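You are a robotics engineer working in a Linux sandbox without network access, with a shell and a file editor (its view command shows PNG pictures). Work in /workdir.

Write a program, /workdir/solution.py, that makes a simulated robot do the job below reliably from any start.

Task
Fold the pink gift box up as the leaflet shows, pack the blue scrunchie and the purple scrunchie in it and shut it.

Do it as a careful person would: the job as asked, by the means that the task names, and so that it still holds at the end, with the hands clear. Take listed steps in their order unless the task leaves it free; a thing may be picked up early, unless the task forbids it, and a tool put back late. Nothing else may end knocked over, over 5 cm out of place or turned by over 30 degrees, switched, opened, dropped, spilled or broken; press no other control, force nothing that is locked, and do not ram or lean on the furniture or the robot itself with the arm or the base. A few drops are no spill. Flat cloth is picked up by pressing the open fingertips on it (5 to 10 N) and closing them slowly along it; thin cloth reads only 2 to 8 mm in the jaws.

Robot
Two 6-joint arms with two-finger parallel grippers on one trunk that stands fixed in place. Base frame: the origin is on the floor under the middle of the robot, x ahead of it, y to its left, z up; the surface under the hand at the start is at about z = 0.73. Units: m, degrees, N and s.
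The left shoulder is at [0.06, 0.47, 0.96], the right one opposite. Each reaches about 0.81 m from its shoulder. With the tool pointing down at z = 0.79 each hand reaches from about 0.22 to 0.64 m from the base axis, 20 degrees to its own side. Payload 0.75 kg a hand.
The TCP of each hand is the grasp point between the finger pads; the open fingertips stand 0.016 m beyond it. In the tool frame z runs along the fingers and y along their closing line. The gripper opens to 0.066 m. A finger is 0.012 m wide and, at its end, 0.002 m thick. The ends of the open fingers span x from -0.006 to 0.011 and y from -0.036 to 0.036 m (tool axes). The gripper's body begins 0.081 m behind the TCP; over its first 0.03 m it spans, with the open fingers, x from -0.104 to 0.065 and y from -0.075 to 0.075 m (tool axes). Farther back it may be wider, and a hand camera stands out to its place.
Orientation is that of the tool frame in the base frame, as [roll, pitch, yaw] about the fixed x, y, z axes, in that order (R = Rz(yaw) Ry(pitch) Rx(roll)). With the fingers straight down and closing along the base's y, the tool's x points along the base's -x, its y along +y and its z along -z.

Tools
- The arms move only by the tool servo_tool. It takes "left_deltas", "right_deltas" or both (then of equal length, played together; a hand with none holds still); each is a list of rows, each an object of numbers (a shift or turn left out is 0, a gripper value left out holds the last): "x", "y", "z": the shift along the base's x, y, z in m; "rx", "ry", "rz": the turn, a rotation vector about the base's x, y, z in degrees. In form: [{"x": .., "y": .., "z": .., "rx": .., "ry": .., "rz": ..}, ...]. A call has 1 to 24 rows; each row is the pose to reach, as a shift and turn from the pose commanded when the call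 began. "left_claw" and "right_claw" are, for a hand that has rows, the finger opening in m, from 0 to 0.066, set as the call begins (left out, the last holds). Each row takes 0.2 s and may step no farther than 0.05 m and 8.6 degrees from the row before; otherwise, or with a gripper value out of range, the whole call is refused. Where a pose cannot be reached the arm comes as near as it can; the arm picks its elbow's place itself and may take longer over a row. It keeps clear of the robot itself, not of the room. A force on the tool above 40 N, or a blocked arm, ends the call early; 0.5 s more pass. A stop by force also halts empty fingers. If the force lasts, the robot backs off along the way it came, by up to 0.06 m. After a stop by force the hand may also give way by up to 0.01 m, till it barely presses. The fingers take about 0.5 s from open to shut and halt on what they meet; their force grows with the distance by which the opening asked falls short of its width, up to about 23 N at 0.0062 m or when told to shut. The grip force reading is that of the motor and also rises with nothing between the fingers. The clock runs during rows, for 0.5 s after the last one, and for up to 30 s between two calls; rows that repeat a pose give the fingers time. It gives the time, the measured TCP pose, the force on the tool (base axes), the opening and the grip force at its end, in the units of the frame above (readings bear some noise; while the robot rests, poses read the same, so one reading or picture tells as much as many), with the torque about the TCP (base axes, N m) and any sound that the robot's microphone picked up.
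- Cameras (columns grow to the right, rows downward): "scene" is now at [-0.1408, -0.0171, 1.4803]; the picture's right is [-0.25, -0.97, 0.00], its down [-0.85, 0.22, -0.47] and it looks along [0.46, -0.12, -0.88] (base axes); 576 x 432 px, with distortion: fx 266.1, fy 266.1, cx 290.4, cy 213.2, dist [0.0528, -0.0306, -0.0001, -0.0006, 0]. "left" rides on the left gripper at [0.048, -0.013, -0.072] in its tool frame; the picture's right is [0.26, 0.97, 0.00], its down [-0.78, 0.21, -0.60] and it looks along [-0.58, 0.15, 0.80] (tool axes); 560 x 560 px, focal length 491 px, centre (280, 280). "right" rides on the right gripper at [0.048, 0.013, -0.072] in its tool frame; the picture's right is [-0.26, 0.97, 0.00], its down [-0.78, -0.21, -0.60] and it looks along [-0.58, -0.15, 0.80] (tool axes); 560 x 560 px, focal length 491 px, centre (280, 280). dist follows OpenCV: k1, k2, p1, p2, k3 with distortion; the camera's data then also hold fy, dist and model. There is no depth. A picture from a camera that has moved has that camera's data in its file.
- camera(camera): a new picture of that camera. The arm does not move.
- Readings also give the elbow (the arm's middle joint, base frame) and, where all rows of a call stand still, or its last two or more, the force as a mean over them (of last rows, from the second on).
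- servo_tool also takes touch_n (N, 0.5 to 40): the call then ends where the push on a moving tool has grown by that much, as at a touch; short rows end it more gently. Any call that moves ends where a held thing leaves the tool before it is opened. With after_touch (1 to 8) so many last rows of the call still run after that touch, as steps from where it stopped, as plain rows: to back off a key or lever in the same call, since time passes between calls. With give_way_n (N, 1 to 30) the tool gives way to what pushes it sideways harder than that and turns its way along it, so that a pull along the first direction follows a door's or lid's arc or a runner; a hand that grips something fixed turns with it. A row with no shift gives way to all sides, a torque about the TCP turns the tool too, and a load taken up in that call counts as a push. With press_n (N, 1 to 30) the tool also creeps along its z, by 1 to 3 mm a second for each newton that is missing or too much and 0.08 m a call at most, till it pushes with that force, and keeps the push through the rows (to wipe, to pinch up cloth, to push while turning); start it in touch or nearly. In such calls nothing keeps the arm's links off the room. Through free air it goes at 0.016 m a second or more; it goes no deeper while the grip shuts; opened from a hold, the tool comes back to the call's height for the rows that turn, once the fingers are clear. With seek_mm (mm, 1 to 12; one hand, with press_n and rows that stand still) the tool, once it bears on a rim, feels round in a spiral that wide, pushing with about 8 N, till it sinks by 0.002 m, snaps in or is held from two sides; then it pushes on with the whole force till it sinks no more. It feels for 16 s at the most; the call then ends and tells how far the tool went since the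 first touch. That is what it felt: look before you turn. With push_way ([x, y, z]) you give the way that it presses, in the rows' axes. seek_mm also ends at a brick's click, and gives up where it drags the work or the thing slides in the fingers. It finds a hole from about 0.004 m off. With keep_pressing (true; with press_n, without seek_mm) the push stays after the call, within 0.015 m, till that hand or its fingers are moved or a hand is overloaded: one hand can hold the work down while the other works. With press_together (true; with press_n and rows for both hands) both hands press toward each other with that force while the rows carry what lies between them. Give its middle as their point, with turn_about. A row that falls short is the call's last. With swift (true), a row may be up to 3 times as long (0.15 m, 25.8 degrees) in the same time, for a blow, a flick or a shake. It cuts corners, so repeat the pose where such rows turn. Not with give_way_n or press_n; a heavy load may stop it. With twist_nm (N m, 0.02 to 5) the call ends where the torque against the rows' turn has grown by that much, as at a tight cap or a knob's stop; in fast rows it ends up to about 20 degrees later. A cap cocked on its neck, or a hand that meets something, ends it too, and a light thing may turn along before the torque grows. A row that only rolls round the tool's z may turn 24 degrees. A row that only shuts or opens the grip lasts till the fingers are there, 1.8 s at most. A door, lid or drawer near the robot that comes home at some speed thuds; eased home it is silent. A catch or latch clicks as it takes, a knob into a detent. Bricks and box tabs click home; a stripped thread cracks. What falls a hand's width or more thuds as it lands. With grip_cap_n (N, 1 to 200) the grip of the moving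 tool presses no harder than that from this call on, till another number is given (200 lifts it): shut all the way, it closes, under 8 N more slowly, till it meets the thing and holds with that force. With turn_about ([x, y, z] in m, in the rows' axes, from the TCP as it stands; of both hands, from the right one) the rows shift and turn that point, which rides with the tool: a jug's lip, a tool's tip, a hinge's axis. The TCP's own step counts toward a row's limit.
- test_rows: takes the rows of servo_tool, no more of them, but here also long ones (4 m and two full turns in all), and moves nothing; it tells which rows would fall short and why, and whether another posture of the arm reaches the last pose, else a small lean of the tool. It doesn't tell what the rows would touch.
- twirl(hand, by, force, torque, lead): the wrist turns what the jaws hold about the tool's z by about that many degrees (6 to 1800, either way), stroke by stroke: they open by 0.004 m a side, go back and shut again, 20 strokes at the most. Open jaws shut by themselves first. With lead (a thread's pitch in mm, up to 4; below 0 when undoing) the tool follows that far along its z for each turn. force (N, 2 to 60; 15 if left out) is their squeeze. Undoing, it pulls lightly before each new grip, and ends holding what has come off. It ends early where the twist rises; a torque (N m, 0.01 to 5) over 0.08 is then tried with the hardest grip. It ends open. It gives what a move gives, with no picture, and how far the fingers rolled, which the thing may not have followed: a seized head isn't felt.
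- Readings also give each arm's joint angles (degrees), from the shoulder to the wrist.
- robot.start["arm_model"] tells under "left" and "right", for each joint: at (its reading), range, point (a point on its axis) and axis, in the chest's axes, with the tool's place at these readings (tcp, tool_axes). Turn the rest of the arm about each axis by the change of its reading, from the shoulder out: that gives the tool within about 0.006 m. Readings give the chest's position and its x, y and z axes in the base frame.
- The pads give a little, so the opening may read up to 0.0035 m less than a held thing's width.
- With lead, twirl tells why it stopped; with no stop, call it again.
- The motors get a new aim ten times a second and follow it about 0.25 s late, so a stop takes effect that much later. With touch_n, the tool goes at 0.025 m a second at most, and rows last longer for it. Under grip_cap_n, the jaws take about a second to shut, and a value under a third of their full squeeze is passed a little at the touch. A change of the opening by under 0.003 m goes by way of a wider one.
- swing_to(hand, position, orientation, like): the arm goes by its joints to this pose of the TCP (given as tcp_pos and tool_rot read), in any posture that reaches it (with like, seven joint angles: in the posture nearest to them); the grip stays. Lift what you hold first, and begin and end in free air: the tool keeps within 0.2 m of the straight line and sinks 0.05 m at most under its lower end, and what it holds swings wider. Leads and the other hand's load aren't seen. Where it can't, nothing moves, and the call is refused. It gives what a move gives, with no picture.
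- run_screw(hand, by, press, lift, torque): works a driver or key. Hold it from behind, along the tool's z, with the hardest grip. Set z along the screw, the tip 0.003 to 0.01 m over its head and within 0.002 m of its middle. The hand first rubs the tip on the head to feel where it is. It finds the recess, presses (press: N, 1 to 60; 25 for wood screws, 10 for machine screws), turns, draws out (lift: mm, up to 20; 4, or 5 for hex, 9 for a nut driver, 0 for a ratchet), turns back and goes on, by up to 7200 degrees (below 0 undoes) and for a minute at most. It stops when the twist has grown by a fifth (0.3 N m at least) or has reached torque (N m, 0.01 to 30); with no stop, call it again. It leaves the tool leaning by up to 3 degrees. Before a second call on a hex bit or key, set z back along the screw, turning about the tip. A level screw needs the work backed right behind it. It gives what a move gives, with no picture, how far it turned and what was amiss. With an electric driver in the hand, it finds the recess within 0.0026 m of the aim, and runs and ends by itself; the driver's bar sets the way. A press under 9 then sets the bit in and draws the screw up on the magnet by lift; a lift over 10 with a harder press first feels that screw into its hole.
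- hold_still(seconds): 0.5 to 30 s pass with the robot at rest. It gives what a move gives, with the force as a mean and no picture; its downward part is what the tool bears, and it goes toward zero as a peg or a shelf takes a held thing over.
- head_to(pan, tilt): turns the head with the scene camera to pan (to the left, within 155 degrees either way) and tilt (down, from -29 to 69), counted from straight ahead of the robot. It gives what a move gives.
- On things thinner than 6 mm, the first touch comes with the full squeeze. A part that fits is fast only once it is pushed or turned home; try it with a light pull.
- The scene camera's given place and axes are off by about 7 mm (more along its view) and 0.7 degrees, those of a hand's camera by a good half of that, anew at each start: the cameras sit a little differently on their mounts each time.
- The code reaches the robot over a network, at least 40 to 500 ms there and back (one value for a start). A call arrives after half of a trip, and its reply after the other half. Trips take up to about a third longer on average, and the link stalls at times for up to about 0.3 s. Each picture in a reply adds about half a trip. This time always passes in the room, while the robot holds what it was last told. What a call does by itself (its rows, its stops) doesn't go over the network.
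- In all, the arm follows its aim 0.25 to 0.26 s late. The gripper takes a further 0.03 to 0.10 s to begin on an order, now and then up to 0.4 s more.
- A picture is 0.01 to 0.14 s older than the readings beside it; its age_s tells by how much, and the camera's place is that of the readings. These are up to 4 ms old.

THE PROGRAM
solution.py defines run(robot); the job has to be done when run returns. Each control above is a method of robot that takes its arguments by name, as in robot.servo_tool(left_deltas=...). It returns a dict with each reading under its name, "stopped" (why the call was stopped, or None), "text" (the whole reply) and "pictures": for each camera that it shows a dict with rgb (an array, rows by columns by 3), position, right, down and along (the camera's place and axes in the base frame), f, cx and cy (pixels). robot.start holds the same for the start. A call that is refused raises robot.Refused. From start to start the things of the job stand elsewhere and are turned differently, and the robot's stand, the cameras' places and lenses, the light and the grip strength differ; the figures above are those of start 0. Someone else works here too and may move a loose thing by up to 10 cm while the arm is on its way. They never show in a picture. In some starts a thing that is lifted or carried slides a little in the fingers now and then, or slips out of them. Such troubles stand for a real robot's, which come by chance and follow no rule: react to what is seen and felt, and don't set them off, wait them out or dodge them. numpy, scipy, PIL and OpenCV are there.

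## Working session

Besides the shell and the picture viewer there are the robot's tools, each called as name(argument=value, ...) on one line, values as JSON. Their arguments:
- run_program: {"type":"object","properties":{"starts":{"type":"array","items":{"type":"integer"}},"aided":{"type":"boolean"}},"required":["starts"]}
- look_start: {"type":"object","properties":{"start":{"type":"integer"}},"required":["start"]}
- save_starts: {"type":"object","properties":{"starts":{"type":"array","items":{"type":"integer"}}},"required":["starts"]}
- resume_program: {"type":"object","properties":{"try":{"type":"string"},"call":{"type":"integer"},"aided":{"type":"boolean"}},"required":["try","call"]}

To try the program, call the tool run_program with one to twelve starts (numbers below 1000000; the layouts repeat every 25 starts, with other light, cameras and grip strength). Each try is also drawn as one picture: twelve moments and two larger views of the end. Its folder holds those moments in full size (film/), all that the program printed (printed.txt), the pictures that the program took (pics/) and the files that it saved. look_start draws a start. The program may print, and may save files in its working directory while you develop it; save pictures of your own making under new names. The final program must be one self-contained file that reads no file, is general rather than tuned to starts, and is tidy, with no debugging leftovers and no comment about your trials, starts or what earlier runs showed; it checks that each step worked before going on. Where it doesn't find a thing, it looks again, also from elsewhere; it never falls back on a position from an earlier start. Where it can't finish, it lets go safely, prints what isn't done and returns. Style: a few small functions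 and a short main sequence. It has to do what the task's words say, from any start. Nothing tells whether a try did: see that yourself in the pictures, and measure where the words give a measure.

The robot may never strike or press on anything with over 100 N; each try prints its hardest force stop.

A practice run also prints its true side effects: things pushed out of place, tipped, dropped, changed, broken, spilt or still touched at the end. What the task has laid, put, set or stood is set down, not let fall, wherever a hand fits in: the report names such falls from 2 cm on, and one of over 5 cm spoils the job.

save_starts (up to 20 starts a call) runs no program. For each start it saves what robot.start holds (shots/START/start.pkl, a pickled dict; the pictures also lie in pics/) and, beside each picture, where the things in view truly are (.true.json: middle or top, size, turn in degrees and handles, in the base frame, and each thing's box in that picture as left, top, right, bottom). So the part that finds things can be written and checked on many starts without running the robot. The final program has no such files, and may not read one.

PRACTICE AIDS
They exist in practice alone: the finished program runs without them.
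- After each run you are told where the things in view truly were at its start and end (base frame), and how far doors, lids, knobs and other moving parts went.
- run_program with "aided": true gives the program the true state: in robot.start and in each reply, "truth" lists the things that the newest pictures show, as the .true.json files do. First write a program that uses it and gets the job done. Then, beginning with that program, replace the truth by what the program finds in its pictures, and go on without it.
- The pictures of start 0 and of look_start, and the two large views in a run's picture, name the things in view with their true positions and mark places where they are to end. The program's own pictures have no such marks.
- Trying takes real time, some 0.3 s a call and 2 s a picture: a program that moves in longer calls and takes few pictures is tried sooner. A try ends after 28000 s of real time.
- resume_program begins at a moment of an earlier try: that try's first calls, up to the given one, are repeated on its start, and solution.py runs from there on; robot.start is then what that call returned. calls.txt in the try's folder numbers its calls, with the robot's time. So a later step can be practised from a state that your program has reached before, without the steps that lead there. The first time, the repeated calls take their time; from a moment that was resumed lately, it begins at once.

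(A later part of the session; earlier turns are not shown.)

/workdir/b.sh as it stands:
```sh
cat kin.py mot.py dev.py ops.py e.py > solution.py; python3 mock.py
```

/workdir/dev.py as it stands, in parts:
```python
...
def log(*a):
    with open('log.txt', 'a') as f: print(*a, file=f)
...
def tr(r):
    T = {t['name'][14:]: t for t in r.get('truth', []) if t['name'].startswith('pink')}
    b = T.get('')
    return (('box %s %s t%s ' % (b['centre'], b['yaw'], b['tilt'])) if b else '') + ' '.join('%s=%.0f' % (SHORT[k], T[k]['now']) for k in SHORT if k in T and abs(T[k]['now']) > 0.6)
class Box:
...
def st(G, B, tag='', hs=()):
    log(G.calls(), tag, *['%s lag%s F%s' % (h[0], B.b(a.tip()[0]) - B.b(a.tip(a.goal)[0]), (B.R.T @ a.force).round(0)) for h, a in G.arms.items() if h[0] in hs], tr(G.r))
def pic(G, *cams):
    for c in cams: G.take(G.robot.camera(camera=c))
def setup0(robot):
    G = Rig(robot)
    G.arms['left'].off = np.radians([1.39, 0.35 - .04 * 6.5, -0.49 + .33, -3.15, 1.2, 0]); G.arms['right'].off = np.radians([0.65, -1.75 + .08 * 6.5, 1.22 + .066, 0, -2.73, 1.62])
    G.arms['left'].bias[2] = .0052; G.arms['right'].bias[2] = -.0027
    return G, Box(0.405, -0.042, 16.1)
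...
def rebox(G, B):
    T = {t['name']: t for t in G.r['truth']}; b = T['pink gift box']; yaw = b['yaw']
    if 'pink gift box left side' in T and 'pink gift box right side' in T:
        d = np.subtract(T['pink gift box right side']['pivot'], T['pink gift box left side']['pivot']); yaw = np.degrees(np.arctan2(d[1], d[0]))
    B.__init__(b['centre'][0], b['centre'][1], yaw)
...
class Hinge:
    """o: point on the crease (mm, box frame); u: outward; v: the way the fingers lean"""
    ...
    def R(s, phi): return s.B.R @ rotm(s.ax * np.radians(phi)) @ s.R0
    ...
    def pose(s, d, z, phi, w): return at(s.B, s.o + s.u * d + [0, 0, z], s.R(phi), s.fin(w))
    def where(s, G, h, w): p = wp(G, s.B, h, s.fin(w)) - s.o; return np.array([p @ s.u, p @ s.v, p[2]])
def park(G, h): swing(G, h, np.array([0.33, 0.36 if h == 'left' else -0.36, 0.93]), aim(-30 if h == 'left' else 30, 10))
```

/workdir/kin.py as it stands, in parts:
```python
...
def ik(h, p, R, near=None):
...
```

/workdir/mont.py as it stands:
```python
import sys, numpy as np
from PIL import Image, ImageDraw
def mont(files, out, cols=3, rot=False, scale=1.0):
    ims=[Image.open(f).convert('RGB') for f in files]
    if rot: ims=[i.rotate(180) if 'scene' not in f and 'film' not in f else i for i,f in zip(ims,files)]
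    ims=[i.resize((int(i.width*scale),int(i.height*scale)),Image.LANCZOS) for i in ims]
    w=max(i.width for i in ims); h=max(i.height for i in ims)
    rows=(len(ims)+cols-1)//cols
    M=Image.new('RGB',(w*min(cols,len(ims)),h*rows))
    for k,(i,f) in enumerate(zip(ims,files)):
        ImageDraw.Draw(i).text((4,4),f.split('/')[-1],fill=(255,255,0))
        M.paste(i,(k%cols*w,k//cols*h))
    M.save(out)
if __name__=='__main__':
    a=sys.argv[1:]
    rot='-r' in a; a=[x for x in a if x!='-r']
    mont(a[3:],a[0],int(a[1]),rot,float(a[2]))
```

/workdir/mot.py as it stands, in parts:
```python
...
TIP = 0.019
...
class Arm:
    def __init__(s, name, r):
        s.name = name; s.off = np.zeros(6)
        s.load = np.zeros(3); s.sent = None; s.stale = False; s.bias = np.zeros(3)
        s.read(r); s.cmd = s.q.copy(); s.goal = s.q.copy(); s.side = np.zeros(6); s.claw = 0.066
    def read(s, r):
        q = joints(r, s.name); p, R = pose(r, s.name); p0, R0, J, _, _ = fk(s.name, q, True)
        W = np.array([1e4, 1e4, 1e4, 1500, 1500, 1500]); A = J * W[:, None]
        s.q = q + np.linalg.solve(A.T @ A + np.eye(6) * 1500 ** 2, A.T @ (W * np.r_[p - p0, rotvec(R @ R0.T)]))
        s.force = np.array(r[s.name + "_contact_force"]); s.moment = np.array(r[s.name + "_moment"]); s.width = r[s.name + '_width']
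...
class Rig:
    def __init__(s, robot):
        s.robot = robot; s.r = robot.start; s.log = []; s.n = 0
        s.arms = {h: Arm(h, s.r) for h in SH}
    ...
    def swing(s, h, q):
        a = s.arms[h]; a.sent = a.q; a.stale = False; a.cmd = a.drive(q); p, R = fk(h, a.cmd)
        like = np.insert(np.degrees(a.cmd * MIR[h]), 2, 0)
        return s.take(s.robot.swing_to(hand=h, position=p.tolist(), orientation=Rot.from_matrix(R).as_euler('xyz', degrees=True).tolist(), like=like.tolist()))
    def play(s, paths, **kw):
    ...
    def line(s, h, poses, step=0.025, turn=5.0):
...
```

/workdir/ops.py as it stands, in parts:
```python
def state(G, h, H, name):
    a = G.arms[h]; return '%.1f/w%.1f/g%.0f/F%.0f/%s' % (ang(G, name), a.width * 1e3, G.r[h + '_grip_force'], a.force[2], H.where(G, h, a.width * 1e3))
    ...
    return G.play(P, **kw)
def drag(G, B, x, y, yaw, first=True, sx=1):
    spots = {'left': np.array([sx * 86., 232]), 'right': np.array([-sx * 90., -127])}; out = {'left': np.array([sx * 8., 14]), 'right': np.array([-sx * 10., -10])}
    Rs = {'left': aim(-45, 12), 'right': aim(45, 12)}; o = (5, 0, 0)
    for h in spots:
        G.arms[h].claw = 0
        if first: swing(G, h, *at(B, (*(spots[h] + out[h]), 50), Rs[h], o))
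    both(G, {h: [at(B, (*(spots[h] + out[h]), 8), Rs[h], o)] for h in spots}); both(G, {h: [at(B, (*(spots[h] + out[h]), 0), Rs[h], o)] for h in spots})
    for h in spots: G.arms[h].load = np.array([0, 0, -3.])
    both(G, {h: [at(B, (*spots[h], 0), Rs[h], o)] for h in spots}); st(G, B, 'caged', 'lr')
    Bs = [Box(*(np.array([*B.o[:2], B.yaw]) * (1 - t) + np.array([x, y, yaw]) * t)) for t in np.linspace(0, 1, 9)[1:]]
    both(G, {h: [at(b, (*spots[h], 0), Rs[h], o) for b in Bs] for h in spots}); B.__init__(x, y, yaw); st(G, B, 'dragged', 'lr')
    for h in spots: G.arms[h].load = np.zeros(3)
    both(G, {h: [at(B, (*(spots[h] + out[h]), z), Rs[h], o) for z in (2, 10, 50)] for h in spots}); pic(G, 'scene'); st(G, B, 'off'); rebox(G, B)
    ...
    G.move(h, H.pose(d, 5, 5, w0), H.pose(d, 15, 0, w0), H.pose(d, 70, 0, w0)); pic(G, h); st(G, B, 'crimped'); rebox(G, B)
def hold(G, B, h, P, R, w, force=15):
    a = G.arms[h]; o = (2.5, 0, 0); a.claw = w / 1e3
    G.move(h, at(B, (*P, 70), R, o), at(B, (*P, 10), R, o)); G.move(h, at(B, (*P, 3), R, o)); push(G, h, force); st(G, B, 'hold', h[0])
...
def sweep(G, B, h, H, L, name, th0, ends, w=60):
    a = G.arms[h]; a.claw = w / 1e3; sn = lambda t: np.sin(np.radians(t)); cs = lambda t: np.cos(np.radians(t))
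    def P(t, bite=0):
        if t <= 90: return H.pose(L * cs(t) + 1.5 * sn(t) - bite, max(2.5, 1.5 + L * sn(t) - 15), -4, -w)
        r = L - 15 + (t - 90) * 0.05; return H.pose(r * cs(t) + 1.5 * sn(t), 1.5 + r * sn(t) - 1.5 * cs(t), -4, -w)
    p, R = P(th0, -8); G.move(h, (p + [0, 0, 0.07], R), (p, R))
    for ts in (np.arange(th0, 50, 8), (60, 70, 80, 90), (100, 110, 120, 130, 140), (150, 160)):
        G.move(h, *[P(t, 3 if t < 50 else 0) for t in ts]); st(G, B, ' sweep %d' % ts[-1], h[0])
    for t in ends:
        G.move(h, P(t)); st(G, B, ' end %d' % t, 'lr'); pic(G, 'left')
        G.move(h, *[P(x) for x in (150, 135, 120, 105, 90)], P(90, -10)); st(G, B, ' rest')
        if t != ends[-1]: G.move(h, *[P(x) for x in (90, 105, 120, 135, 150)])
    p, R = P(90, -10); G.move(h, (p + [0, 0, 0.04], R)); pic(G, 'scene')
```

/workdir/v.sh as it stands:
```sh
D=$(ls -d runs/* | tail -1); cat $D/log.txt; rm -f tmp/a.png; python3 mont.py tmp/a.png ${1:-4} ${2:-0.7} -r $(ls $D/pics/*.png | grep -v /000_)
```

run_program(starts=[0], aided=true)

```text
start 0: the program ran to its end; ended at 112 s after 72 calls; force stops 3, the hardest at 40 N; side effects: order box is still touched; picture: runs/021_start0/film.png
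truly, at the start (base frame, m): pink gift box middle [0.405, -0.042, 0.731], turned 16.0 degrees; blue scrunchie middle [0.563, 0.213, 0.739], turned -127.0 degrees; pink gift box inside top [0.404, -0.041, 0.733], turned 16.0 degrees; purple scrunchie middle [0.506, -0.358, 0.739], turned -65.0 degrees; pink gift box lid middle [0.357, 0.123, 0.731], turned to -0.0 degrees (shut 90.0, open 0.0); pink gift box lid flap middle [0.336, 0.199, 0.731], turned to 0.0 degrees (shut 90.0, open 0.0); pink gift box left lid wing middle [0.26, 0.098, 0.731], turned to 0.0 degrees (shut 90.0, open 0.0); pink gift box back wall middle [0.38, 0.043, 0.731], turned to -0.0 degrees (shut 90.0, open 0.0); pink gift box inner wall middle [0.445, -0.181, 0.731], turned to -0.0 degrees (shut 90.0, open 0.0); pink gift box right lid wing middle [0.453, 0.154, 0.731], turned to 0.0 degrees (shut 90.0, open 0.0); pink gift box wall top middle [0.437, -0.154, 0.731], turned to -0.0 degrees (shut 90.0, open 0.0); pink gift box left back ear middle [0.274, 0.012, 0.731], turned to 0.0 degrees (shut 90.0, open 0.0); pink gift box left front ear middle [0.323, -0.159, 0.731], turned to -0.0 degrees (shut 90.0, open 0.0); pink gift box front wall middle [0.429, -0.128, 0.731], turned to -0.0 degrees (shut 90.0, open 0.0); pink gift box right back ear middle [0.487, 0.073, 0.731], turned to 0.0 degrees (shut 90.0, open 0.0); pink gift box left side middle [0.298, -0.073, 0.731], turned to -0.0 degrees (shut 90.0, open 0.0)
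truly, at the end (base frame, m): pink gift box middle [0.369, -0.069, 0.731], turned 7.0 degrees; pink gift box inside top [0.368, -0.068, 0.733], turned 7.0 degrees; purple scrunchie middle [0.506, -0.358, 0.739], turned -65.0 degrees; pink gift box back wall middle [0.358, 0.019, 0.732], turned to 0.1 degrees (shut 90.0, open 0.0); pink gift box left side middle [0.279, -0.08, 0.756], turned to 81.6 degrees (shut 90.0, open 0.0); pink gift box left front ear middle [0.28, -0.169, 0.754], turned to -19.4 degrees (shut 90.0, open 0.0); pink gift box left back ear middle [0.26, 0.005, 0.754], turned to -19.4 degrees (shut 90.0, open 0.0); pink gift box lid middle [0.348, 0.102, 0.732], turned to -0.1 degrees (shut 90.0, open 0.0); pink gift box right back ear middle [0.468, 0.031, 0.732], turned to 0.7 degrees (shut 90.0, open 0.0); pink gift box right side middle [0.479, -0.056, 0.732], turned to 0.1 degrees (shut 90.0, open 0.0); pink gift box front wall middle [0.379, -0.158, 0.732], turned to 0.3 degrees (shut 90.0, open 0.0); pink gift box right lid wing middle [0.447, 0.116, 0.732], turned to 0.3 degrees (shut 90.0, open 0.0); pink gift box left lid wing middle [0.248, 0.093, 0.732], turned to 0.0 degrees (shut 90.0, open 0.0); pink gift box inner wall middle [0.386, -0.212, 0.732], turned to -0.1 degrees (shut 90.0, open 0.0); pink gift box lid flap middle [0.339, 0.18, 0.732], turned to 0.1 degrees (shut 90.0, open 0.0); pink gift box right front ear middle [0.49, -0.146, 0.732], turned to 0.6 degrees (shut 90.0, open 0.0)
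truly, parts that move: pink gift box lid turns from 90 (shut) to 0 (open) degrees: -0 at the start, -0.1 to 0.1 on the way, -0.1 at the end; pink gift box lid flap turns from 90 (shut) to 0 (open) degrees: 0 at the start, 0 to 0.1 on the way, 0.1 at the end; pink gift box left lid wing turns from 90 (shut) to 0 (open) degrees: 0 at the start, 0 to 0 on the way, 0 at the end; pink gift box back wall turns from 90 (shut) to 0 (open) degrees: -0 at the start, -0.1 to 0.2 on the way, 0.1 at the end; pink gift box inner wall turns from 90 (shut) to 0 (open) degrees: -0 at the start, -0.1 to -0 on the way, -0.1 at the end; pink gift box right lid wing turns from 90 (shut) to 0 (open) degrees: 0 at the start, 0 to 0.4 on the way, 0.3 at the end; pink gift box wall top turns from 90 (shut) to 0 (open) degrees: -0 at the start, -0.1 to -0 on the way, -0.1 at the end; pink gift box left back ear turns from 90 (shut) to 0 (open) degrees: 0 at the start, -43.6 to 0.2 on the way, -19.4 at the end
```

```bash
cd /workdir; sh v.sh 4 0.6
```

```text
STOP stopped in row 1 (right hand): the force on the tool passed its limit at 40 N (the readings are from after the stop); the commanded pose is now the measured one []
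5 caged l lag[0. 0. 0.] F[ 3. -5.  5.] r lag[0. 0. 0.] F[6. 3. 2.] box [0.405, -0.042, 0.731] 16.0 t0 
STOP stopped in row 3 (left hand): the force on the tool passed its limit at 40 N (the readings are from after the stop); the commanded pose is now the measured one []
8 dragged l lag[0. 0. 0.] F[ 7. -7. -0.] r lag[0. 0. 0.] F[-6. -6.  2.] box [0.404, -0.047, 0.732] 16.0 t0 
12 off box [0.401, -0.07, 0.731] 11.0 t0 
 down -0.0/w65.8/g0/F13/[-12.3  -1.    2.6]
 shut 0.1/w60.8/g8/F25/[-8.7 -0.8  2.3]
 crimp 15 21.3/w56.6/g8/F22/[-9.5  1.1  3.2]
 crimp 30 39.2/w54.9/g8/F24/[-10.1   2.4   4.5]
 crimp 40 51.0/w53.3/g7/F25/[-10.3   3.    5.6]
26 crimped box [0.402, -0.069, 0.731] 10.0 t0 Ls=22
 down -0.2/w64.5/g0/F16/[-12.6   0.    6.5]
 shut -0.2/w32.6/g7/F19/[ 7.9 -2.7  4.6]
 crimp 15 0.0/w0.0/g15/F7/[-0.7 -5.1  3.6]
 crimp 28 0.0/w0.0/g15/F6/[-12.3  -6.1   4. ]
 crimp 38 0.0/w0.0/g16/F7/[-13.   -5.4   4.2]
38 crimped box [0.37, -0.07, 0.732] 8.0 t0 Ls=21 Rfe=1 Rbe=1
42 hold l lag[-0.7  0.1  0.1] F[ 2. -4. 14.] box [0.37, -0.07, 0.731] 8.0 t0 Ls=21 Rfe=1 Rbe=1
44  sweep 42 r lag[1.2 1.1 0.4] F[13.  6. -6.] box [0.366, -0.071, 0.731] 6.0 t0 Ls=21 Rbe=1
45  sweep 90 r lag[0.3 2.2 1.8] F[12.  5. -4.] box [0.366, -0.071, 0.731] 6.0 t0 Ls=21 Rbe=1
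46  sweep 140 r lag[-0.1 -0.1  0.3] F[11.  6. -4.] box [0.366, -0.071, 0.731] 6.0 t0 Ls=21 Rbe=1
47  sweep 160 r lag[-0.4 -0.4  0.4] F[3. 2. 3.] box [0.366, -0.071, 0.731] 6.0 t0 Ls=21 Rbe=1
48  end 160 l lag[-2.8 -0.6 -0.2] F[ 1. -4. 16.] r lag[-1.4 -0.4 -1.2] F[ 1. -0.  4.] box [0.366, -0.071, 0.731] 6.0 t0 Ls=21 Rbe=1
50  rest box [0.366, -0.071, 0.731] 6.0 t0 Ls=21 Rbe=1
52  end 170 l lag[-2.8 -0.6 -0.2] F[ 0. -3. 15.] r lag[-0.8  1.3  2.5] F[3. 1. 3.] box [0.366, -0.071, 0.731] 6.0 t0 Ls=21 Rbe=1
54  rest box [0.366, -0.071, 0.731] 6.0 t0 Ls=21 Rbe=1
56  end 180 l lag[-2.9 -0.5 -0.2] F[ 1. -2. 16.] r lag[ 0.  -1.   0.3] F[ 4. -0.  5.] box [0.366, -0.071, 0.731] 6.0 t0 Ls=21 Rbe=1
58  rest box [0.366, -0.071, 0.731] 6.0 t0 Ls=21 Rbe=1
62  sweep 42 r lag[-4.4 -1.2 -1.8] F[-4. -2. -8.] box [0.366, -0.071, 0.731] 6.0 t0 Ls=43 Rbe=1
63  sweep 90 r lag[-5.4 -1.2 -1.6] F[-11.  -6.   3.] box [0.366, -0.071, 0.731] 6.0 t0 Ls=87 Rbe=1
64  sweep 140 r lag[-5.5  0.5  0.2] F[-13.  -8.   8.] box [0.366, -0.071, 0.731] 6.0 t0 Ls=136 Lfe=-2 Lbe=-2 Rbe=1
65  sweep 160 r lag[-8.1  1.1  6.6] F[-18. -12.  22.] box [0.366, -0.07, 0.731] 6.0 t0 Ls=145 Lfe=-19 Lbe=-19 Rbe=1
STOP stopped in row 1 (right hand): the force on the tool passed its limit at 40 N (the readings are from after the stop); the commanded pose is now the measured one []
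66  end 175 l lag[0. 0. 0.] F[-2.  3.  5.] r lag[0. 0. 0.] F[-1. -1.  4.] box [0.367, -0.07, 0.731] 6.0 t0 Ls=150 Lfe=-44 Lbe=-44 Rbe=1
69  rest box [0.369, -0.069, 0.731] 7.0 t0 Ls=82 Lfe=-19 Lbe=-19 Rbe=1
72 wait box [0.369, -0.069, 0.731] 7.0 t0 Ls=82 Lfe=-19 Lbe=-19 Rbe=1
```

```bash
cd /workdir; head -c 2500 runs/021_start0/calls.txt; head -c 1500 runs/021_start0/printed.txt
```

```text
1 1.9 s swing_to
2 3.7 s swing_to
3 4.7 s servo_tool
4 5.5 s servo_tool
5 6.5 s servo_tool
6 7.4 s swing_to
7 8.2 s swing_to
8 9.4 s servo_tool
9 10.2 s swing_to
10 11.1 s swing_to
11 13.1 s servo_tool
12 13.2 s camera
13 15.0 s swing_to
14 16.7 s swing_to
15 18.1 s servo_tool
16 18.8 s servo_tool
17 19.8 s servo_tool
18 21.2 s servo_tool
19 22.2 s servo_tool
20 24.4 s servo_tool
21 26.2 s servo_tool
22 28.0 s servo_tool
23 29.3 s servo_tool
24 31.7 s servo_tool
25 33.4 s servo_tool
26 33.5 s camera
27 36.5 s servo_tool
28 37.3 s servo_tool
29 38.3 s servo_tool
30 40.2 s servo_tool
31 41.4 s servo_tool
32 43.0 s servo_tool
33 44.4 s servo_tool
34 45.8 s servo_tool
35 46.8 s servo_tool
36 49.2 s servo_tool
37 51.4 s servo_tool
38 51.5 s camera
39 53.6 s swing_to
40 55.2 s servo_tool
41 56.0 s servo_tool
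42 57.0 s servo_tool
43 58.8 s servo_tool
44 60.2 s servo_tool
45 61.6 s servo_tool
46 63.2 s servo_tool
47 64.3 s servo_tool
48 65.1 s servo_tool
49 65.2 s camera
50 67.0 s servo_tool
51 68.6 s servo_tool
52 69.4 s servo_tool
53 69.7 s camera
54 71.7 s servo_tool
55 73.3 s servo_tool
56 74.3 s servo_tool
57 74.4 s camera
58 76.5 s servo_tool
59 77.7 s servo_tool
60 77.8 s camera
61 80.7 s servo_tool
62 82.2 s servo_tool
63 83.5 s servo_tool
64 85.2 s servo_tool
65 86.2 s servo_tool
66 87.2 s servo_tool
67 87.3 s camera
68 88.2 s swing_to
69 90.0 s servo_tool
70 91.0 s servo_tool
71 91.1 s camera
72 111.7 s hold_still
```

View /workdir/runs/021_start0/film.png

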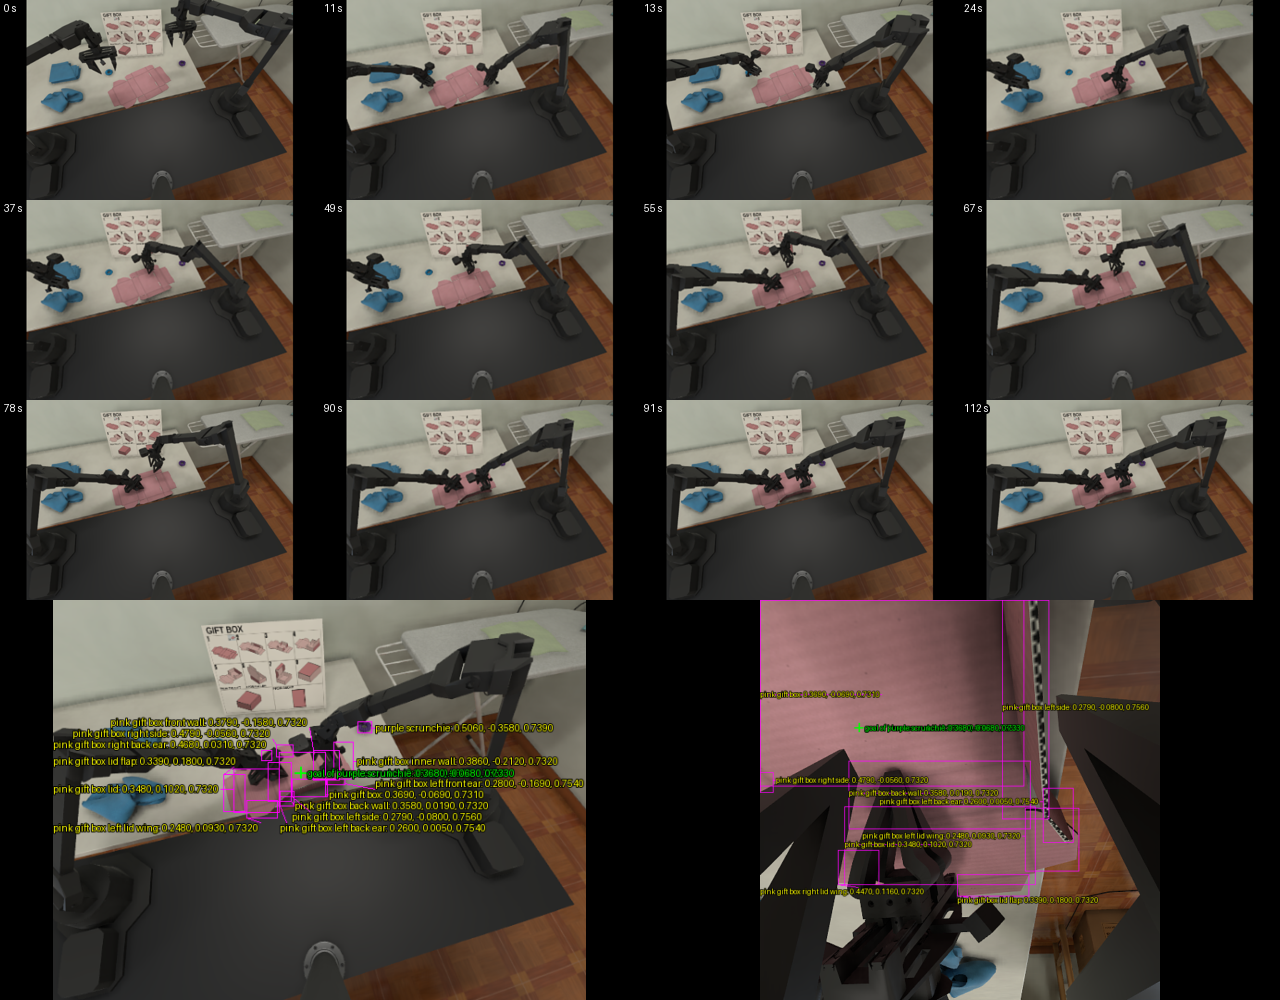

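```bash
cd /workdir; sed -n '/^def state/,/^def run/p' runs/019_start0/solution.py | sed -n '/^def turn/,$p'
```

```text
def turn(G, h, H, d, phi, w, **kw):
    return G.play({h: G.line(h, [H.pose(d, 3 + 0.06 * max(phi, 0), phi, w)], turn=4)}, **kw)
def fold(G, B, h, H, L, name, tops, cap=10, P=16):
    a = G.arms[h]; w0 = min(66, L + 20); a.claw = w0 / 1e3; p0 = -np.degrees(3 / w0); d = L + 3 - w0
    G.move(h, H.pose(d, 70, p0, w0), H.pose(d, 10, p0, w0), grip_cap_n=200); G.move(h, H.pose(d, 3, p0, w0)); push(G, h, 6); log(' down', state(G, h, H, name))
    for k in range(4):
        a.claw = 0; a.load = np.array([0, 0, -P]); turn(G, h, H, d, p0, w0 - 4, grip_cap_n=cap); G.play({h: [a.goal] * 2}); log(' shut', state(G, h, H, name))
        for phi in (15, 30, 42):
            if a.width < 0.03: break
            turn(G, h, H, d, phi, a.width * 1e3 - 2); log(' crimp', phi, state(G, h, H, name))
        if a.width < 0.03: break
        a.claw = w0 / 1e3; turn(G, h, H, d, phi, w0, grip_cap_n=200); turn(G, h, H, d, p0, w0); log(' back', state(G, h, H, name))
    for top in tops:
        a.load = np.zeros(3); a.claw = 0; G.move(h, H.pose(-3, 6, 10, 0), grip_cap_n=200); log(' pinch', state(G, h, H, name))
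        G.play({h: G.line(h, [H.pose(-4.5 * np.sin(np.radians(top)), 1.5 + 4.5 * np.cos(np.radians(top)), top, 0)], turn=4)}); st(G, B, ' top %d %s' % (top, state(G, h, H, name)), h[0])
        G.play({h: G.line(h, [H.pose(0, 6, top - 35, 0)], turn=4)})
        a.claw = 0.04; G.move(h, H.pose(0, 8, 0, 0)); st(G, B, 'free')
    G.move(h, H.pose(0, 75, 0, 0)); pic(G, 'scene'); st(G, B, 'up'); rebox(G, B)
def run(robot):
```

```bash
cd /workdir; python3 - <<'E'
s=open('ops.py').read()
i=s.index('def drag'); j=s.index('def hold')
s=s[:i]+'''sn = lambda t: np.sin(np.radians(t)); cs = lambda t: np.cos(np.radians(t))
def go(G, h, poses, load=None, claw=None, turn=4, step=0.02, **kw):
    a = G.arms[h]
    if load is not None: a.load = np.array([0, 0, -load])
    if claw is not None: a.claw = claw / 1e3
    return G.play({h: G.line(h, poses, step, turn)}, **kw)
def level(G, h, H, d, w):
    a = G.arms[h]; e = []
    for phi, dd, z, ww in ((2, d, 3, w), (-8, d + w, 0, -w)):
        go(G, h, [H.pose(dd, z + 7, phi, ww)], 0, w, grip_cap_n=200); go(G, h, [H.pose(dd, z, phi, ww)] * 2, 7); e.append(H.where(G, h, ww)[2] - z)
        log('  level', phi, '%.1f' % e[-1], a.force, a.moment); a.bias[2] -= e[-1] / 1e3; go(G, h, [H.pose(dd, z + 7, phi, ww)], 0)
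    a.bias[2] += e[1] / 1e3
    return np.degrees((e[1] - 2) / w)
def crimp(G, B, h, H, L, name, rest, p0, top=40, cap=9, P=16):
    a = G.arms[h]; w0 = 66; d = L * cs(rest) + 3 - w0
    go(G, h, [H.pose(d, 10, p0, w0)], 0, w0, grip_cap_n=200); go(G, h, [H.pose(d, 3, p0, w0)] * 2, 8); log(' down', state(G, h, H, name))
    go(G, h, [H.pose(d, 3, p0, w0 - 4)] * 3, P, 0, grip_cap_n=cap); log(' shut', state(G, h, H, name))
    for phi in (14, 28, top):
        if a.width < 0.03: return True
        go(G, h, [H.pose(d, 3 + 0.06 * phi, phi, a.width * 1e3 - 2)]); log(' crimp', phi, state(G, h, H, name))
    if a.width < 0.03: return True
    go(G, h, [H.pose(d, 3 + 0.06 * phi, phi, w0)] * 2, 8, w0, grip_cap_n=200); go(G, h, [H.pose(d, 3, 2, w0)]); go(G, h, [H.pose(d, 10, 2, w0)], 0); log(' back', state(G, h, H, name))
def raise_(G, B, h, H, L, name):
    a = G.arms[h]; go(G, h, [H.pose(L - 63, 70, 0, 66)], 0, 66); p0 = level(G, h, H, L - 63, 66); log(' p0', p0)
    for rest in (0, 21, 36):
        if crimp(G, B, h, H, L, name, rest, p0): break
    go(G, h, [H.pose(-1, 7, 10, 0)] * 3, 0, 0, grip_cap_n=200); log(' pinch', state(G, h, H, name))
def carry(G, B, h, H, x, y, yaw):
    P = []; b0 = np.array([*B.o[:2], B.yaw])
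    for t in np.linspace(0, 1, 9): B.__init__(*(b0 * (1 - t) + np.array([x, y, yaw]) * t)); P.append(H.pose(-1, 11, 10, 0))
    go(G, h, P + [H.pose(-1, 7, 10, 0)]); st(G, B, 'carried', h[0])
def overfold(G, B, h, H, name, top):
    go(G, h, [H.pose(-5.5 * sn(t), 1.5 + 5.5 * cs(t), t, 0) for t in (20, 30, top)]); st(G, B, ' top %d %s' % (top, state(G, h, H, name)), h[0])
    go(G, h, [H.pose(0, 7, 0, 0)]); go(G, h, [H.pose(3, 8, 0, 0)] * 2, claw=45); go(G, h, [H.pose(5, 75, 0, 0)]); pic(G, 'scene'); st(G, B, 'up'); rebox(G, B)
'''+s[j:]
open('ops.py','w').write(s)
E
cat > e.py <<'E'
def run(robot):
    G, B = setup0(robot); park(G, 'left'); h = 'right'
    H = Hinge(B, (-86.5, -20), (-1, 0), (0, 1), 15); swing(G, h, *H.pose(0, 70, 0, 0))
    raise_(G, B, h, H, 49, 'left side'); carry(G, B, h, H, 0.38, -0.10, 0); overfold(G, B, h, H, 'left side', 45)
    H = Hinge(B, (86.5, -20), (1, 0), (0, 1), 15)
    raise_(G, B, h, H, 49, 'right side'); overfold(G, B, h, H, 'right side', 45)
E
sh b.sh
```

```text
MOCK run:259>raise_:227>crimp:221>go:207 {'right': 'joints [ 46.  38. 104. -82.  16.  28.]'}
MOCK run:259>raise_:227>crimp:223>go:207 {'right': 'joints [ 44.  40. 100. -56.  15.   0.]'}
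MOCK run:259>raise_:227>crimp:221>go:207 {'right': 'joints [ 43.  39.  99. -32.  17. -22.]'}
MOCK run:259>raise_:227>crimp:221>go:207 {'right': 'joints [ 46.  38. 104. -83.  16.  29.]'}
MOCK run:259>raise_:227>crimp:223>go:207 {'right': 'joints [ 43.  40.  98. -33.  17. -21.]'}
MOCK run:259>raise_:227>crimp:221>go:207 {'right': 'joints [ 44.  38. 101. -35.  16. -19.]'}
MOCK run:259>raise_:227>crimp:221>go:207 {'right': 'joints [ 47.  38. 106. -91.  17.  37.]'}
MOCK run:259>raise_:227>crimp:223>go:207 {'right': 'joints [ 43.  39.  99. -36.  17. -18.]'}
MOCK run:259>overfold:234>go:207 {'right': 'joints [ 46.  39. 103. -81.  15.  27.]'}
MOCK run:259>overfold:235>go:207 {'right': 'joints [ 43.  39.  98. -29.  16. -25.]'}
mock ok 81 calls
```

```bash
cd /workdir; sed -i 's/(-1, 0), (0, 1), 15); swing/(-1, 0), (0, 1), 27); swing/' e.py; sh b.sh
```

```text
MOCK run:257>overfold:234>go:207 {'c': '4 mm right rail table'}
MOCK run:259>raise_:227>crimp:221>go:207 {'right': 'joints [ 46.  38. 104. -82.  16.  28.]'}
MOCK run:259>raise_:227>crimp:223>go:207 {'right': 'joints [ 44.  40. 100. -56.  15.   0.]'}
MOCK run:259>raise_:227>crimp:221>go:207 {'right': 'joints [ 43.  39.  99. -32.  17. -22.]'}
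MOCK run:259>raise_:227>crimp:221>go:207 {'right': 'joints [ 46.  38. 105. -89.  17.  34.]'}
MOCK run:259>raise_:227>crimp:223>go:207 {'right': 'joints [ 43.  40.  98. -33.  17. -21.]'}
MOCK run:259>raise_:227>crimp:221>go:207 {'right': 'joints [ 44.  38. 101. -35.  16. -19.]'}
MOCK run:259>raise_:227>crimp:221>go:207 {'right': 'joints [ 47.  38. 105. -86.  16.  32.]'}
MOCK run:259>raise_:227>crimp:223>go:207 {'right': 'joints [ 43.  39.  99. -36.  17. -18.]'}
MOCK run:259>overfold:234>go:207 {'right': 'joints [ 46.  39. 103. -81.  15.  27.]'}
MOCK run:259>overfold:235>go:207 {'right': 'joints [ 43.  39.  98. -29.  16. -25.]'}
mock ok 81 calls
```

```bash
cd /workdir; cat > tmp/q1.py <<'E'
for f in 'kin mot dev ops body'.split(): exec(open(f+'.py').read())
def J(h,p,R): 
    q=ik(h,p-R[:,2]*TIP,R); return np.degrees(q) if q is not None else np.full(6,np.nan)
for x,y in((.368,-.1),(.406,-.1),(.406,-.13)):
  B=Box(x,y,0)
  for u,leans in((1,(-8,0,8)),(-1,(5,15))):
    for lean in leans:
        H=Hinge(B,(86.5*u,-20),(u,0),(0,1),lean); Q=np.array([J('right',*H.pose(d,z,phi,w)) for d,z,phi,w in((-14,-12,-3,66),(-14,-12,20,55),(-14,-12,40,55),(0,5,45,0),(0,70,0,0))])
        print(x,y,u,lean,'sh',Q[:,1],'q4',Q[:,4],'q3',Q[:,3])
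E
python3 tmp/q1.py
```

```text
0.368 -0.1 1 -8 sh [61.6 48.6 46.3 46.8 48. ] q4 [74.6 48.7 43.2 45.  76.3] q3 [ -4.1 -27.4 -61.6 -70.3  -5.9]
0.368 -0.1 1 0 sh [57.4 45.4 43.5 44.1 44.1] q4 [65.2 37.9 33.3 36.2 67.5] q3 [  2.1 -23.9 -70.4 -81.5  -0. ]
0.368 -0.1 1 8 sh [54.2 43.  41.3 42.1 40.9] q4 [57.1 27.5 24.3 29.1 59.5] q3 [  9.7 -17.4 -85.3 -98.4   7.1]
0.368 -0.1 -1 5 sh [33.1 39.7 50.3 54.4 23.5] q4 [29.7 54.4 77.4 83.8 45.9] q3 [-0.3 22.9 31.2 32.6  3.8]
0.368 -0.1 -1 15 sh [30.6 36.8 47.  51.  19.8] q4 [17.1 46.2 70.  76.2 34.7] q3 [19.1 35.4 39.7 40.5 15.6]
0.406 -0.1 1 -8 sh [72.2 53.1 49.3 49.5 55.5] q4 [85.5 52.  42.9 43.8 83.1] q3 [ -4.3 -25.5 -59.3 -68.9  -6.1]
0.406 -0.1 1 0 sh [65.3 49.6 46.4 46.7 50.7] q4 [73.7 41.3 32.4 34.4 73.6] q3 [  1.9 -20.9 -66.4 -79.1  -0. ]
0.406 -0.1 1 8 sh [61.  47.  44.2 44.6 47. ] q4 [64.6 31.3 22.5 26.4 65.2] q3 [  9.1 -13.3 -78.8 -95.4   7. ]
0.406 -0.1 -1 5 sh [35.4 43.1 54.7 59.4 26.7] q4 [32.5 59.  83.1 89.9 48.6] q3 [ 0.6 21.  29.2 30.9  4.1]
0.406 -0.1 -1 15 sh [32.8 40.1 51.1 55.4 23.1] q4 [20.7 50.8 75.2 81.8 38. ] q3 [19.3 32.4 37.2 38.2 15.9]
0.406 -0.13 1 -8 sh [64.6 49.4 46.2 46.5 50.1] q4 [77.5 47.5 39.6 41.2 77.8] q3 [ -4.7 -26.9 -64.  -74.2  -6.4]
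0.406 -0.13 1 0 sh [60.2 46.4 43.6 44.  46.3] q4 [68.4 37.3 29.5 32.5 69.5] q3 [  1.8 -21.8 -72.9 -86.3  -0. ]
0.406 -0.13 1 8 sh [57.  44.2 41.7 42.2 43.3] q4 [60.8 27.7 20.4 25.5 62.2] q3 [   9.6  -12.9  -89.1 -105.3    7.5]
0.406 -0.13 -1 5 sh [32.6 40.2 51.6 56.1 23.3] q4 [29.2 56.6 80.9 87.6 46.1] q3 [ 1.2 21.  28.  29.4  4.5]
0.406 -0.13 -1 15 sh [30.4 37.6 48.6 52.8 20. ] q4 [18.3 49.3 74.  80.5 36.4] q3 [24.2 32.8 36.1 36.9 17.6]
```

```bash
cd /workdir; sed -i 's/(0, 1), 27)/(0, 1), 5)/; s/(0, 1), 15)/(0, 1), 4)/' e.py; sh b.sh
```

```text
MOCK run:257>raise_:227>crimp:221>go:207 {'right': 'joints [ 45.  68.  45.  23. 103. -62.]'}
MOCK run:257>raise_:227>crimp:221>go:207 {'right': 'joints [ 45.  69.  42.  23. 105. -62.]'}
mock ok 81 calls
```

run_program(starts=[0], aided=true)

```text
start 0: the program crashed; ended at 30 s after 21 calls; force stops 0; side effects: none; picture: runs/022_start0/film.png
truly, at the start (base frame, m): pink gift box middle [0.405, -0.042, 0.731], turned 16.0 degrees; blue scrunchie middle [0.563, 0.213, 0.739], turned -127.0 degrees; pink gift box inside top [0.404, -0.041, 0.733], turned 16.0 degrees; purple scrunchie middle [0.506, -0.358, 0.739], turned -65.0 degrees; pink gift box lid middle [0.357, 0.123, 0.731], turned to -0.0 degrees (shut 90.0, open 0.0); pink gift box lid flap middle [0.336, 0.199, 0.731], turned to 0.0 degrees (shut 90.0, open 0.0); pink gift box left lid wing middle [0.26, 0.098, 0.731], turned to 0.0 degrees (shut 90.0, open 0.0); pink gift box back wall middle [0.38, 0.043, 0.731], turned to -0.0 degrees (shut 90.0, open 0.0); pink gift box inner wall middle [0.445, -0.181, 0.731], turned to -0.0 degrees (shut 90.0, open 0.0); pink gift box right lid wing middle [0.453, 0.154, 0.731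], turned to 0.0 degrees (shut 90.0, open 0.0); pink gift box wall top middle [0.437, -0.154, 0.731], turned to -0.0 degrees (shut 90.0, open 0.0); pink gift box left back ear middle [0.274, 0.012, 0.731], turned to 0.0 degrees (shut 90.0, open 0.0); pink gift box left front ear middle [0.323, -0.159, 0.731], turned to -0.0 degrees (shut 90.0, open 0.0); pink gift box front wall middle [0.429, -0.128, 0.731], turned to -0.0 degrees (shut 90.0, open 0.0); pink gift box right back ear middle [0.487, 0.073, 0.731], turned to 0.0 degrees (shut 90.0, open 0.0); pink gift box left side middle [0.298, -0.073, 0.731], turned to -0.0 degrees (shut 90.0, open 0.0)
truly, at the end (base frame, m): pink gift box middle [0.393, -0.048, 0.732], turned 15.0 degrees; blue scrunchie middle [0.563, 0.213, 0.739], turned -127.0 degrees; pink gift box inside top [0.393, -0.047, 0.733], turned 15.0 degrees; purple scrunchie middle [0.506, -0.358, 0.739], turned -65.0 degrees; pink gift box left side middle [0.285, -0.076, 0.732], turned to -0.0 degrees (shut 90.0, open 0.0); pink gift box left front ear middle [0.308, -0.163, 0.732], turned to 0.0 degrees (shut 90.0, open 0.0); pink gift box left back ear middle [0.264, 0.009, 0.732], turned to 0.1 degrees (shut 90.0, open 0.0); pink gift box front wall middle [0.415, -0.134, 0.732], turned to 0.0 degrees (shut 90.0, open 0.0); pink gift box inner wall middle [0.429, -0.188, 0.732], turned to -0.0 degrees (shut 90.0, open 0.0); pink gift box back wall middle [0.371, 0.038, 0.732], turned to -0.0 degrees (shut 90.0, open 0.0); pink gift box left lid wing middle [0.252, 0.096, 0.732], turned to 0.1 degrees (shut 90.0, open 0.0); pink gift box right side middle [0.501, -0.02, 0.732], turned to 0.0 degrees (shut 90.0, open 0.0); pink gift box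 right front ear middle [0.523, -0.108, 0.732], turned to 0.0 degrees (shut 90.0, open 0.0); pink gift box lid middle [0.35, 0.118, 0.731], turned to 0.0 degrees (shut 90.0, open 0.0); blue shorts middle [0.401, 0.521, 0.748], its own corners (two of the hem, then the upper outer ends) [[0.413, 0.638, 0.76], [0.401, 0.49, 0.731], [0.39, 0.564, 0.732], [0.453, 0.592, 0.766]], the middle of its top edge [0.447, 0.614, 0.732], 30% lying open; pink gift box lid flap middle [0.33, 0.195, 0.731], turned to 0.0 degrees (shut 90.0, open 0.0)
truly, parts that move: pink gift box lid turns from 90 (shut) to 0 (open) degrees: -0 at the start, -0 to -0 on the way, 0 at the end; pink gift box lid flap turns from 90 (shut) to 0 (open) degrees: 0 at the start, 0 to 0 on the way, 0 at the end; pink gift box left lid wing turns from 90 (shut) to 0 (open) degrees: 0 at the start, 0 to 0.1 on the way, 0.1 at the end; pink gift box back wall turns from 90 (shut) to 0 (open) degrees: -0 at the start, -0 to -0 on the way, -0 at the end; pink gift box inner wall turns from 90 (shut) to 0 (open) degrees: -0 at the start, -0 to -0 on the way, -0 at the end; pink gift box right lid wing turns from 90 (shut) to 0 (open) degrees: 0 at the start, 0 to 0 on the way, 0 at the end; pink gift box wall top turns from 90 (shut) to 0 (open) degrees: -0 at the start, -0 to -0 on the way, -0 at the end; pink gift box left back ear turns from 90 (shut) to 0 (open) degrees: 0 at the start, 0 to 0.1 on the way, 0.1 at the end
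Traceback (most recent call last):
  File "solution.py", line 259, in run
    raise_(G, B, h, H, 49, 'right side'); overfold(G, B, h, H, 'right side', 45)
    ~~~~~~^^^^^^^^^^^^^^^^^^^^^^^^^^^^^^
  File "solution.py", line 225, in raise_
    a = G.arms[h]; go(G, h, [H.pose(L - 63, 70, 0, 66)], 0, 66); p0 = level(G, h, H, L - 63, 66); log(' p0', p0)
                   ~~^^^^^^^^^^^^^^^^^^^^^^^^^^^^^^^^^^^^^^^^^^
  File "solution.py", line 207, in go
    return G.play({h: G.line(h, poses, step, turn)}, **kw)
                      ~~~~~~^^^^^^^^^^^^^^^^^^^^^^
  File "solution.py", line 119, in line
    q = a.solve(p0 + (p - p0) * t, rotm(v * t) @ R0, q); out.append(q)
  File "solution.py", line 64, in solve
    if q is None: raise RuntimeError('out of reach %s %s' % (s.name, p * 1e3))
                  ^^^^^^^^^^^^^^^^^^^^^^^^^^^^^^^^^^^^^^^^^^^^^^^^^^^^^^^^^^^^
RuntimeError: out of reach right [498.3 -34.  800.5]
```

```bash
cd /workdir; sh v.sh 4 0.6
```

```text
  level 2 -0.2 [ 0.6  1.1 13.1] [-0.1 -0.2 -0. ]
  level -8 0.2 [ 1.4  0.5 16.7] [-0.6  0.6  0.1]
 p0 -1.5650319005975986
 down 0.0/w65.1/g0/F17/[-13.5  -2.8   2.6]
 shut 0.3/w59.8/g9/F20/[-13.1  -3.    2.7]
 crimp 14 0.1/w38.8/g1/F13/[-9.5 -1.7  3.7]
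 crimp 28 0.1/w0.0/g0/F9/[ 0.9 -1.6  5. ]
 pinch 0.1/w0.0/g0/F-5/[-0.8  0.7  8.1]
16 carried r lag[-0.5 -0.1 -0.8] F[2. 3. 4.] box [0.393, -0.048, 0.731] 15.0 t0 
17  top 45 -0.0/w0.0/g0/F6/[-4.2  1.9  6.2] r lag[0.4 1.9 0.8] F[-9. -8.  6.] box [0.393, -0.048, 0.731] 15.0 t0 
21 up box [0.393, -0.048, 0.732] 15.0 t0 
```

```bash
cd /workdir; cat > e.py <<'E'
def run(robot):
    G, B = setup0(robot); park(G, 'left'); h = 'right'; a = G.arms[h]; name = 'left side'
    for lean in (5, 20):
        H = Hinge(B, (-86.5, -20), (-1, 0), (0, 1), lean); swing(G, h, *H.pose(0, 50, 0, 0)); d = -14; w0 = 66
        pl = level(G, h, H, d, 66); log('lean', lean, pl)
        for cap in (4, 6, 9):
            for dz in (-1, 0, 0.5, 1, 1.5):
                p0 = pl + np.degrees((dz - 1) / 66)
                go(G, h, [H.pose(d, 10, p0, w0)], 0, w0, grip_cap_n=200); go(G, h, [H.pose(d, 3, p0, w0)] * 2, 8); m = a.moment[1]
                go(G, h, [H.pose(d, 3, p0, w0 - 4)] * 3, 14, 56, grip_cap_n=cap); s = state(G, h, H, name)
                go(G, h, [H.pose(d, 3, 5, a.width * 1e3)]); log(cap, dz, 'M%.1f' % m, s, state(G, h, H, name), tr(G.r)[4:26])
                go(G, h, [H.pose(d, 3, 5, w0)] * 2, 6, w0, grip_cap_n=200); go(G, h, [H.pose(d, 10, 2, w0)], 0); rebox(G, B)
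E
sh b.sh
```

```text
mock ok 195 calls
```

run_program(starts=[0], aided=true)

```text
start 0: the program ran to its end; ended at 205 s after 196 calls; force stops 1, the hardest at 40 N; side effects: none; picture: runs/023_start0/film.png
truly, at the start (base frame, m): pink gift box middle [0.405, -0.042, 0.731], turned 16.0 degrees; blue scrunchie middle [0.563, 0.213, 0.739], turned -127.0 degrees; pink gift box inside top [0.404, -0.041, 0.733], turned 16.0 degrees; purple scrunchie middle [0.506, -0.358, 0.739], turned -65.0 degrees; pink gift box lid middle [0.357, 0.123, 0.731], turned to -0.0 degrees (shut 90.0, open 0.0); pink gift box lid flap middle [0.336, 0.199, 0.731], turned to 0.0 degrees (shut 90.0, open 0.0); pink gift box left lid wing middle [0.26, 0.098, 0.731], turned to 0.0 degrees (shut 90.0, open 0.0); pink gift box back wall middle [0.38, 0.043, 0.731], turned to -0.0 degrees (shut 90.0, open 0.0); pink gift box inner wall middle [0.445, -0.181, 0.731], turned to -0.0 degrees (shut 90.0, open 0.0); pink gift box right lid wing middle [0.453, 0.154, 0.731], turned to 0.0 degrees (shut 90.0, open 0.0); pink gift box wall top middle [0.437, -0.154, 0.731], turned to -0.0 degrees (shut 90.0, open 0.0); pink gift box left back ear middle [0.274, 0.012, 0.731], turned to 0.0 degrees (shut 90.0, open 0.0); pink gift box left front ear middle [0.323, -0.159, 0.731], turned to -0.0 degrees (shut 90.0, open 0.0); pink gift box front wall middle [0.429, -0.128, 0.731], turned to -0.0 degrees (shut 90.0, open 0.0); pink gift box right back ear middle [0.487, 0.073, 0.731], turned to 0.0 degrees (shut 90.0, open 0.0); pink gift box left side middle [0.298, -0.073, 0.731], turned to -0.0 degrees (shut 90.0, open 0.0)
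truly, at the end (base frame, m): pink gift box middle [0.472, -0.005, 0.732], turned 14.0 degrees; blue scrunchie middle [0.573, 0.217, 0.739], turned -127.0 degrees; purple scrunchie middle [0.506, -0.358, 0.739], turned -65.0 degrees; pink gift box left side middle [0.364, -0.031, 0.732], turned to 0.5 degrees (shut 90.0, open 0.0); pink gift box left front ear middle [0.385, -0.119, 0.732], turned to 0.3 degrees (shut 90.0, open 0.0); pink gift box left back ear middle [0.343, 0.054, 0.732], turned to 0.5 degrees (shut 90.0, open 0.0); pink gift box front wall middle [0.493, -0.091, 0.732], turned to 0.1 degrees (shut 90.0, open 0.0); pink gift box back wall middle [0.45, 0.081, 0.732], turned to -0.0 degrees (shut 90.0, open 0.0); pink gift box inner wall middle [0.506, -0.145, 0.732], turned to 0.0 degrees (shut 90.0, open 0.0); pink gift box left lid wing middle [0.332, 0.141, 0.732], turned to 0.2 degrees (shut 90.0, open 0.0); pink gift box lid middle [0.43, 0.162, 0.732], turned to -0.0 degrees (shut 90.0, open 0.0); pink gift box right side middle [0.58, 0.022, 0.732], turned to 0.3 degrees (shut 90.0, open 0.0); pink gift box right front ear middle [0.601, -0.065, 0.732], turned to 0.2 degrees (shut 90.0, open 0.0); pink gift box right back ear middle [0.558, 0.108, 0.732], turned to 0.3 degrees (shut 90.0, open 0.0); pink gift box lid flap middle [0.411, 0.239, 0.731], turned to 0.0 degrees (shut 90.0, open 0.0); blue shorts middle [0.401, 0.521, 0.748], its own corners (two of the hem, then the upper outer ends) [[0.413, 0.638, 0.76], [0.401, 0.49, 0.731], [0.39, 0.564, 0.732], [0.453, 0.592, 0.766]], the middle of its top edge [0.447, 0.614, 0.732], 30% lying open
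truly, parts that move: pink gift box lid turns from 90 (shut) to 0 (open) degrees: -0 at the start, -0.2 to 0.1 on the way, -0 at the end; pink gift box lid flap turns from 90 (shut) to 0 (open) degrees: 0 at the start, 0 to 0 on the way, 0 at the end; pink gift box left lid wing turns from 90 (shut) to 0 (open) degrees: 0 at the start, 0 to 0.2 on the way, 0.2 at the end; pink gift box back wall turns from 90 (shut) to 0 (open) degrees: -0 at the start, -0 to 0.2 on the way, -0 at the end; pink gift box inner wall turns from 90 (shut) to 0 (open) degrees: -0 at the start, -0 to -0 on the way, 0 at the end; pink gift box right lid wing turns from 90 (shut) to 0 (open) degrees: 0 at the start, 0 to 0 on the way, 0 at the end; pink gift box wall top turns from 90 (shut) to 0 (open) degrees: -0 at the start, -0 to -0 on the way, 0 at the end; pink gift box left back ear turns from 90 (shut) to 0 (open) degrees: 0 at the start, 0 to 0.5 on the way, 0.5 at the end
```

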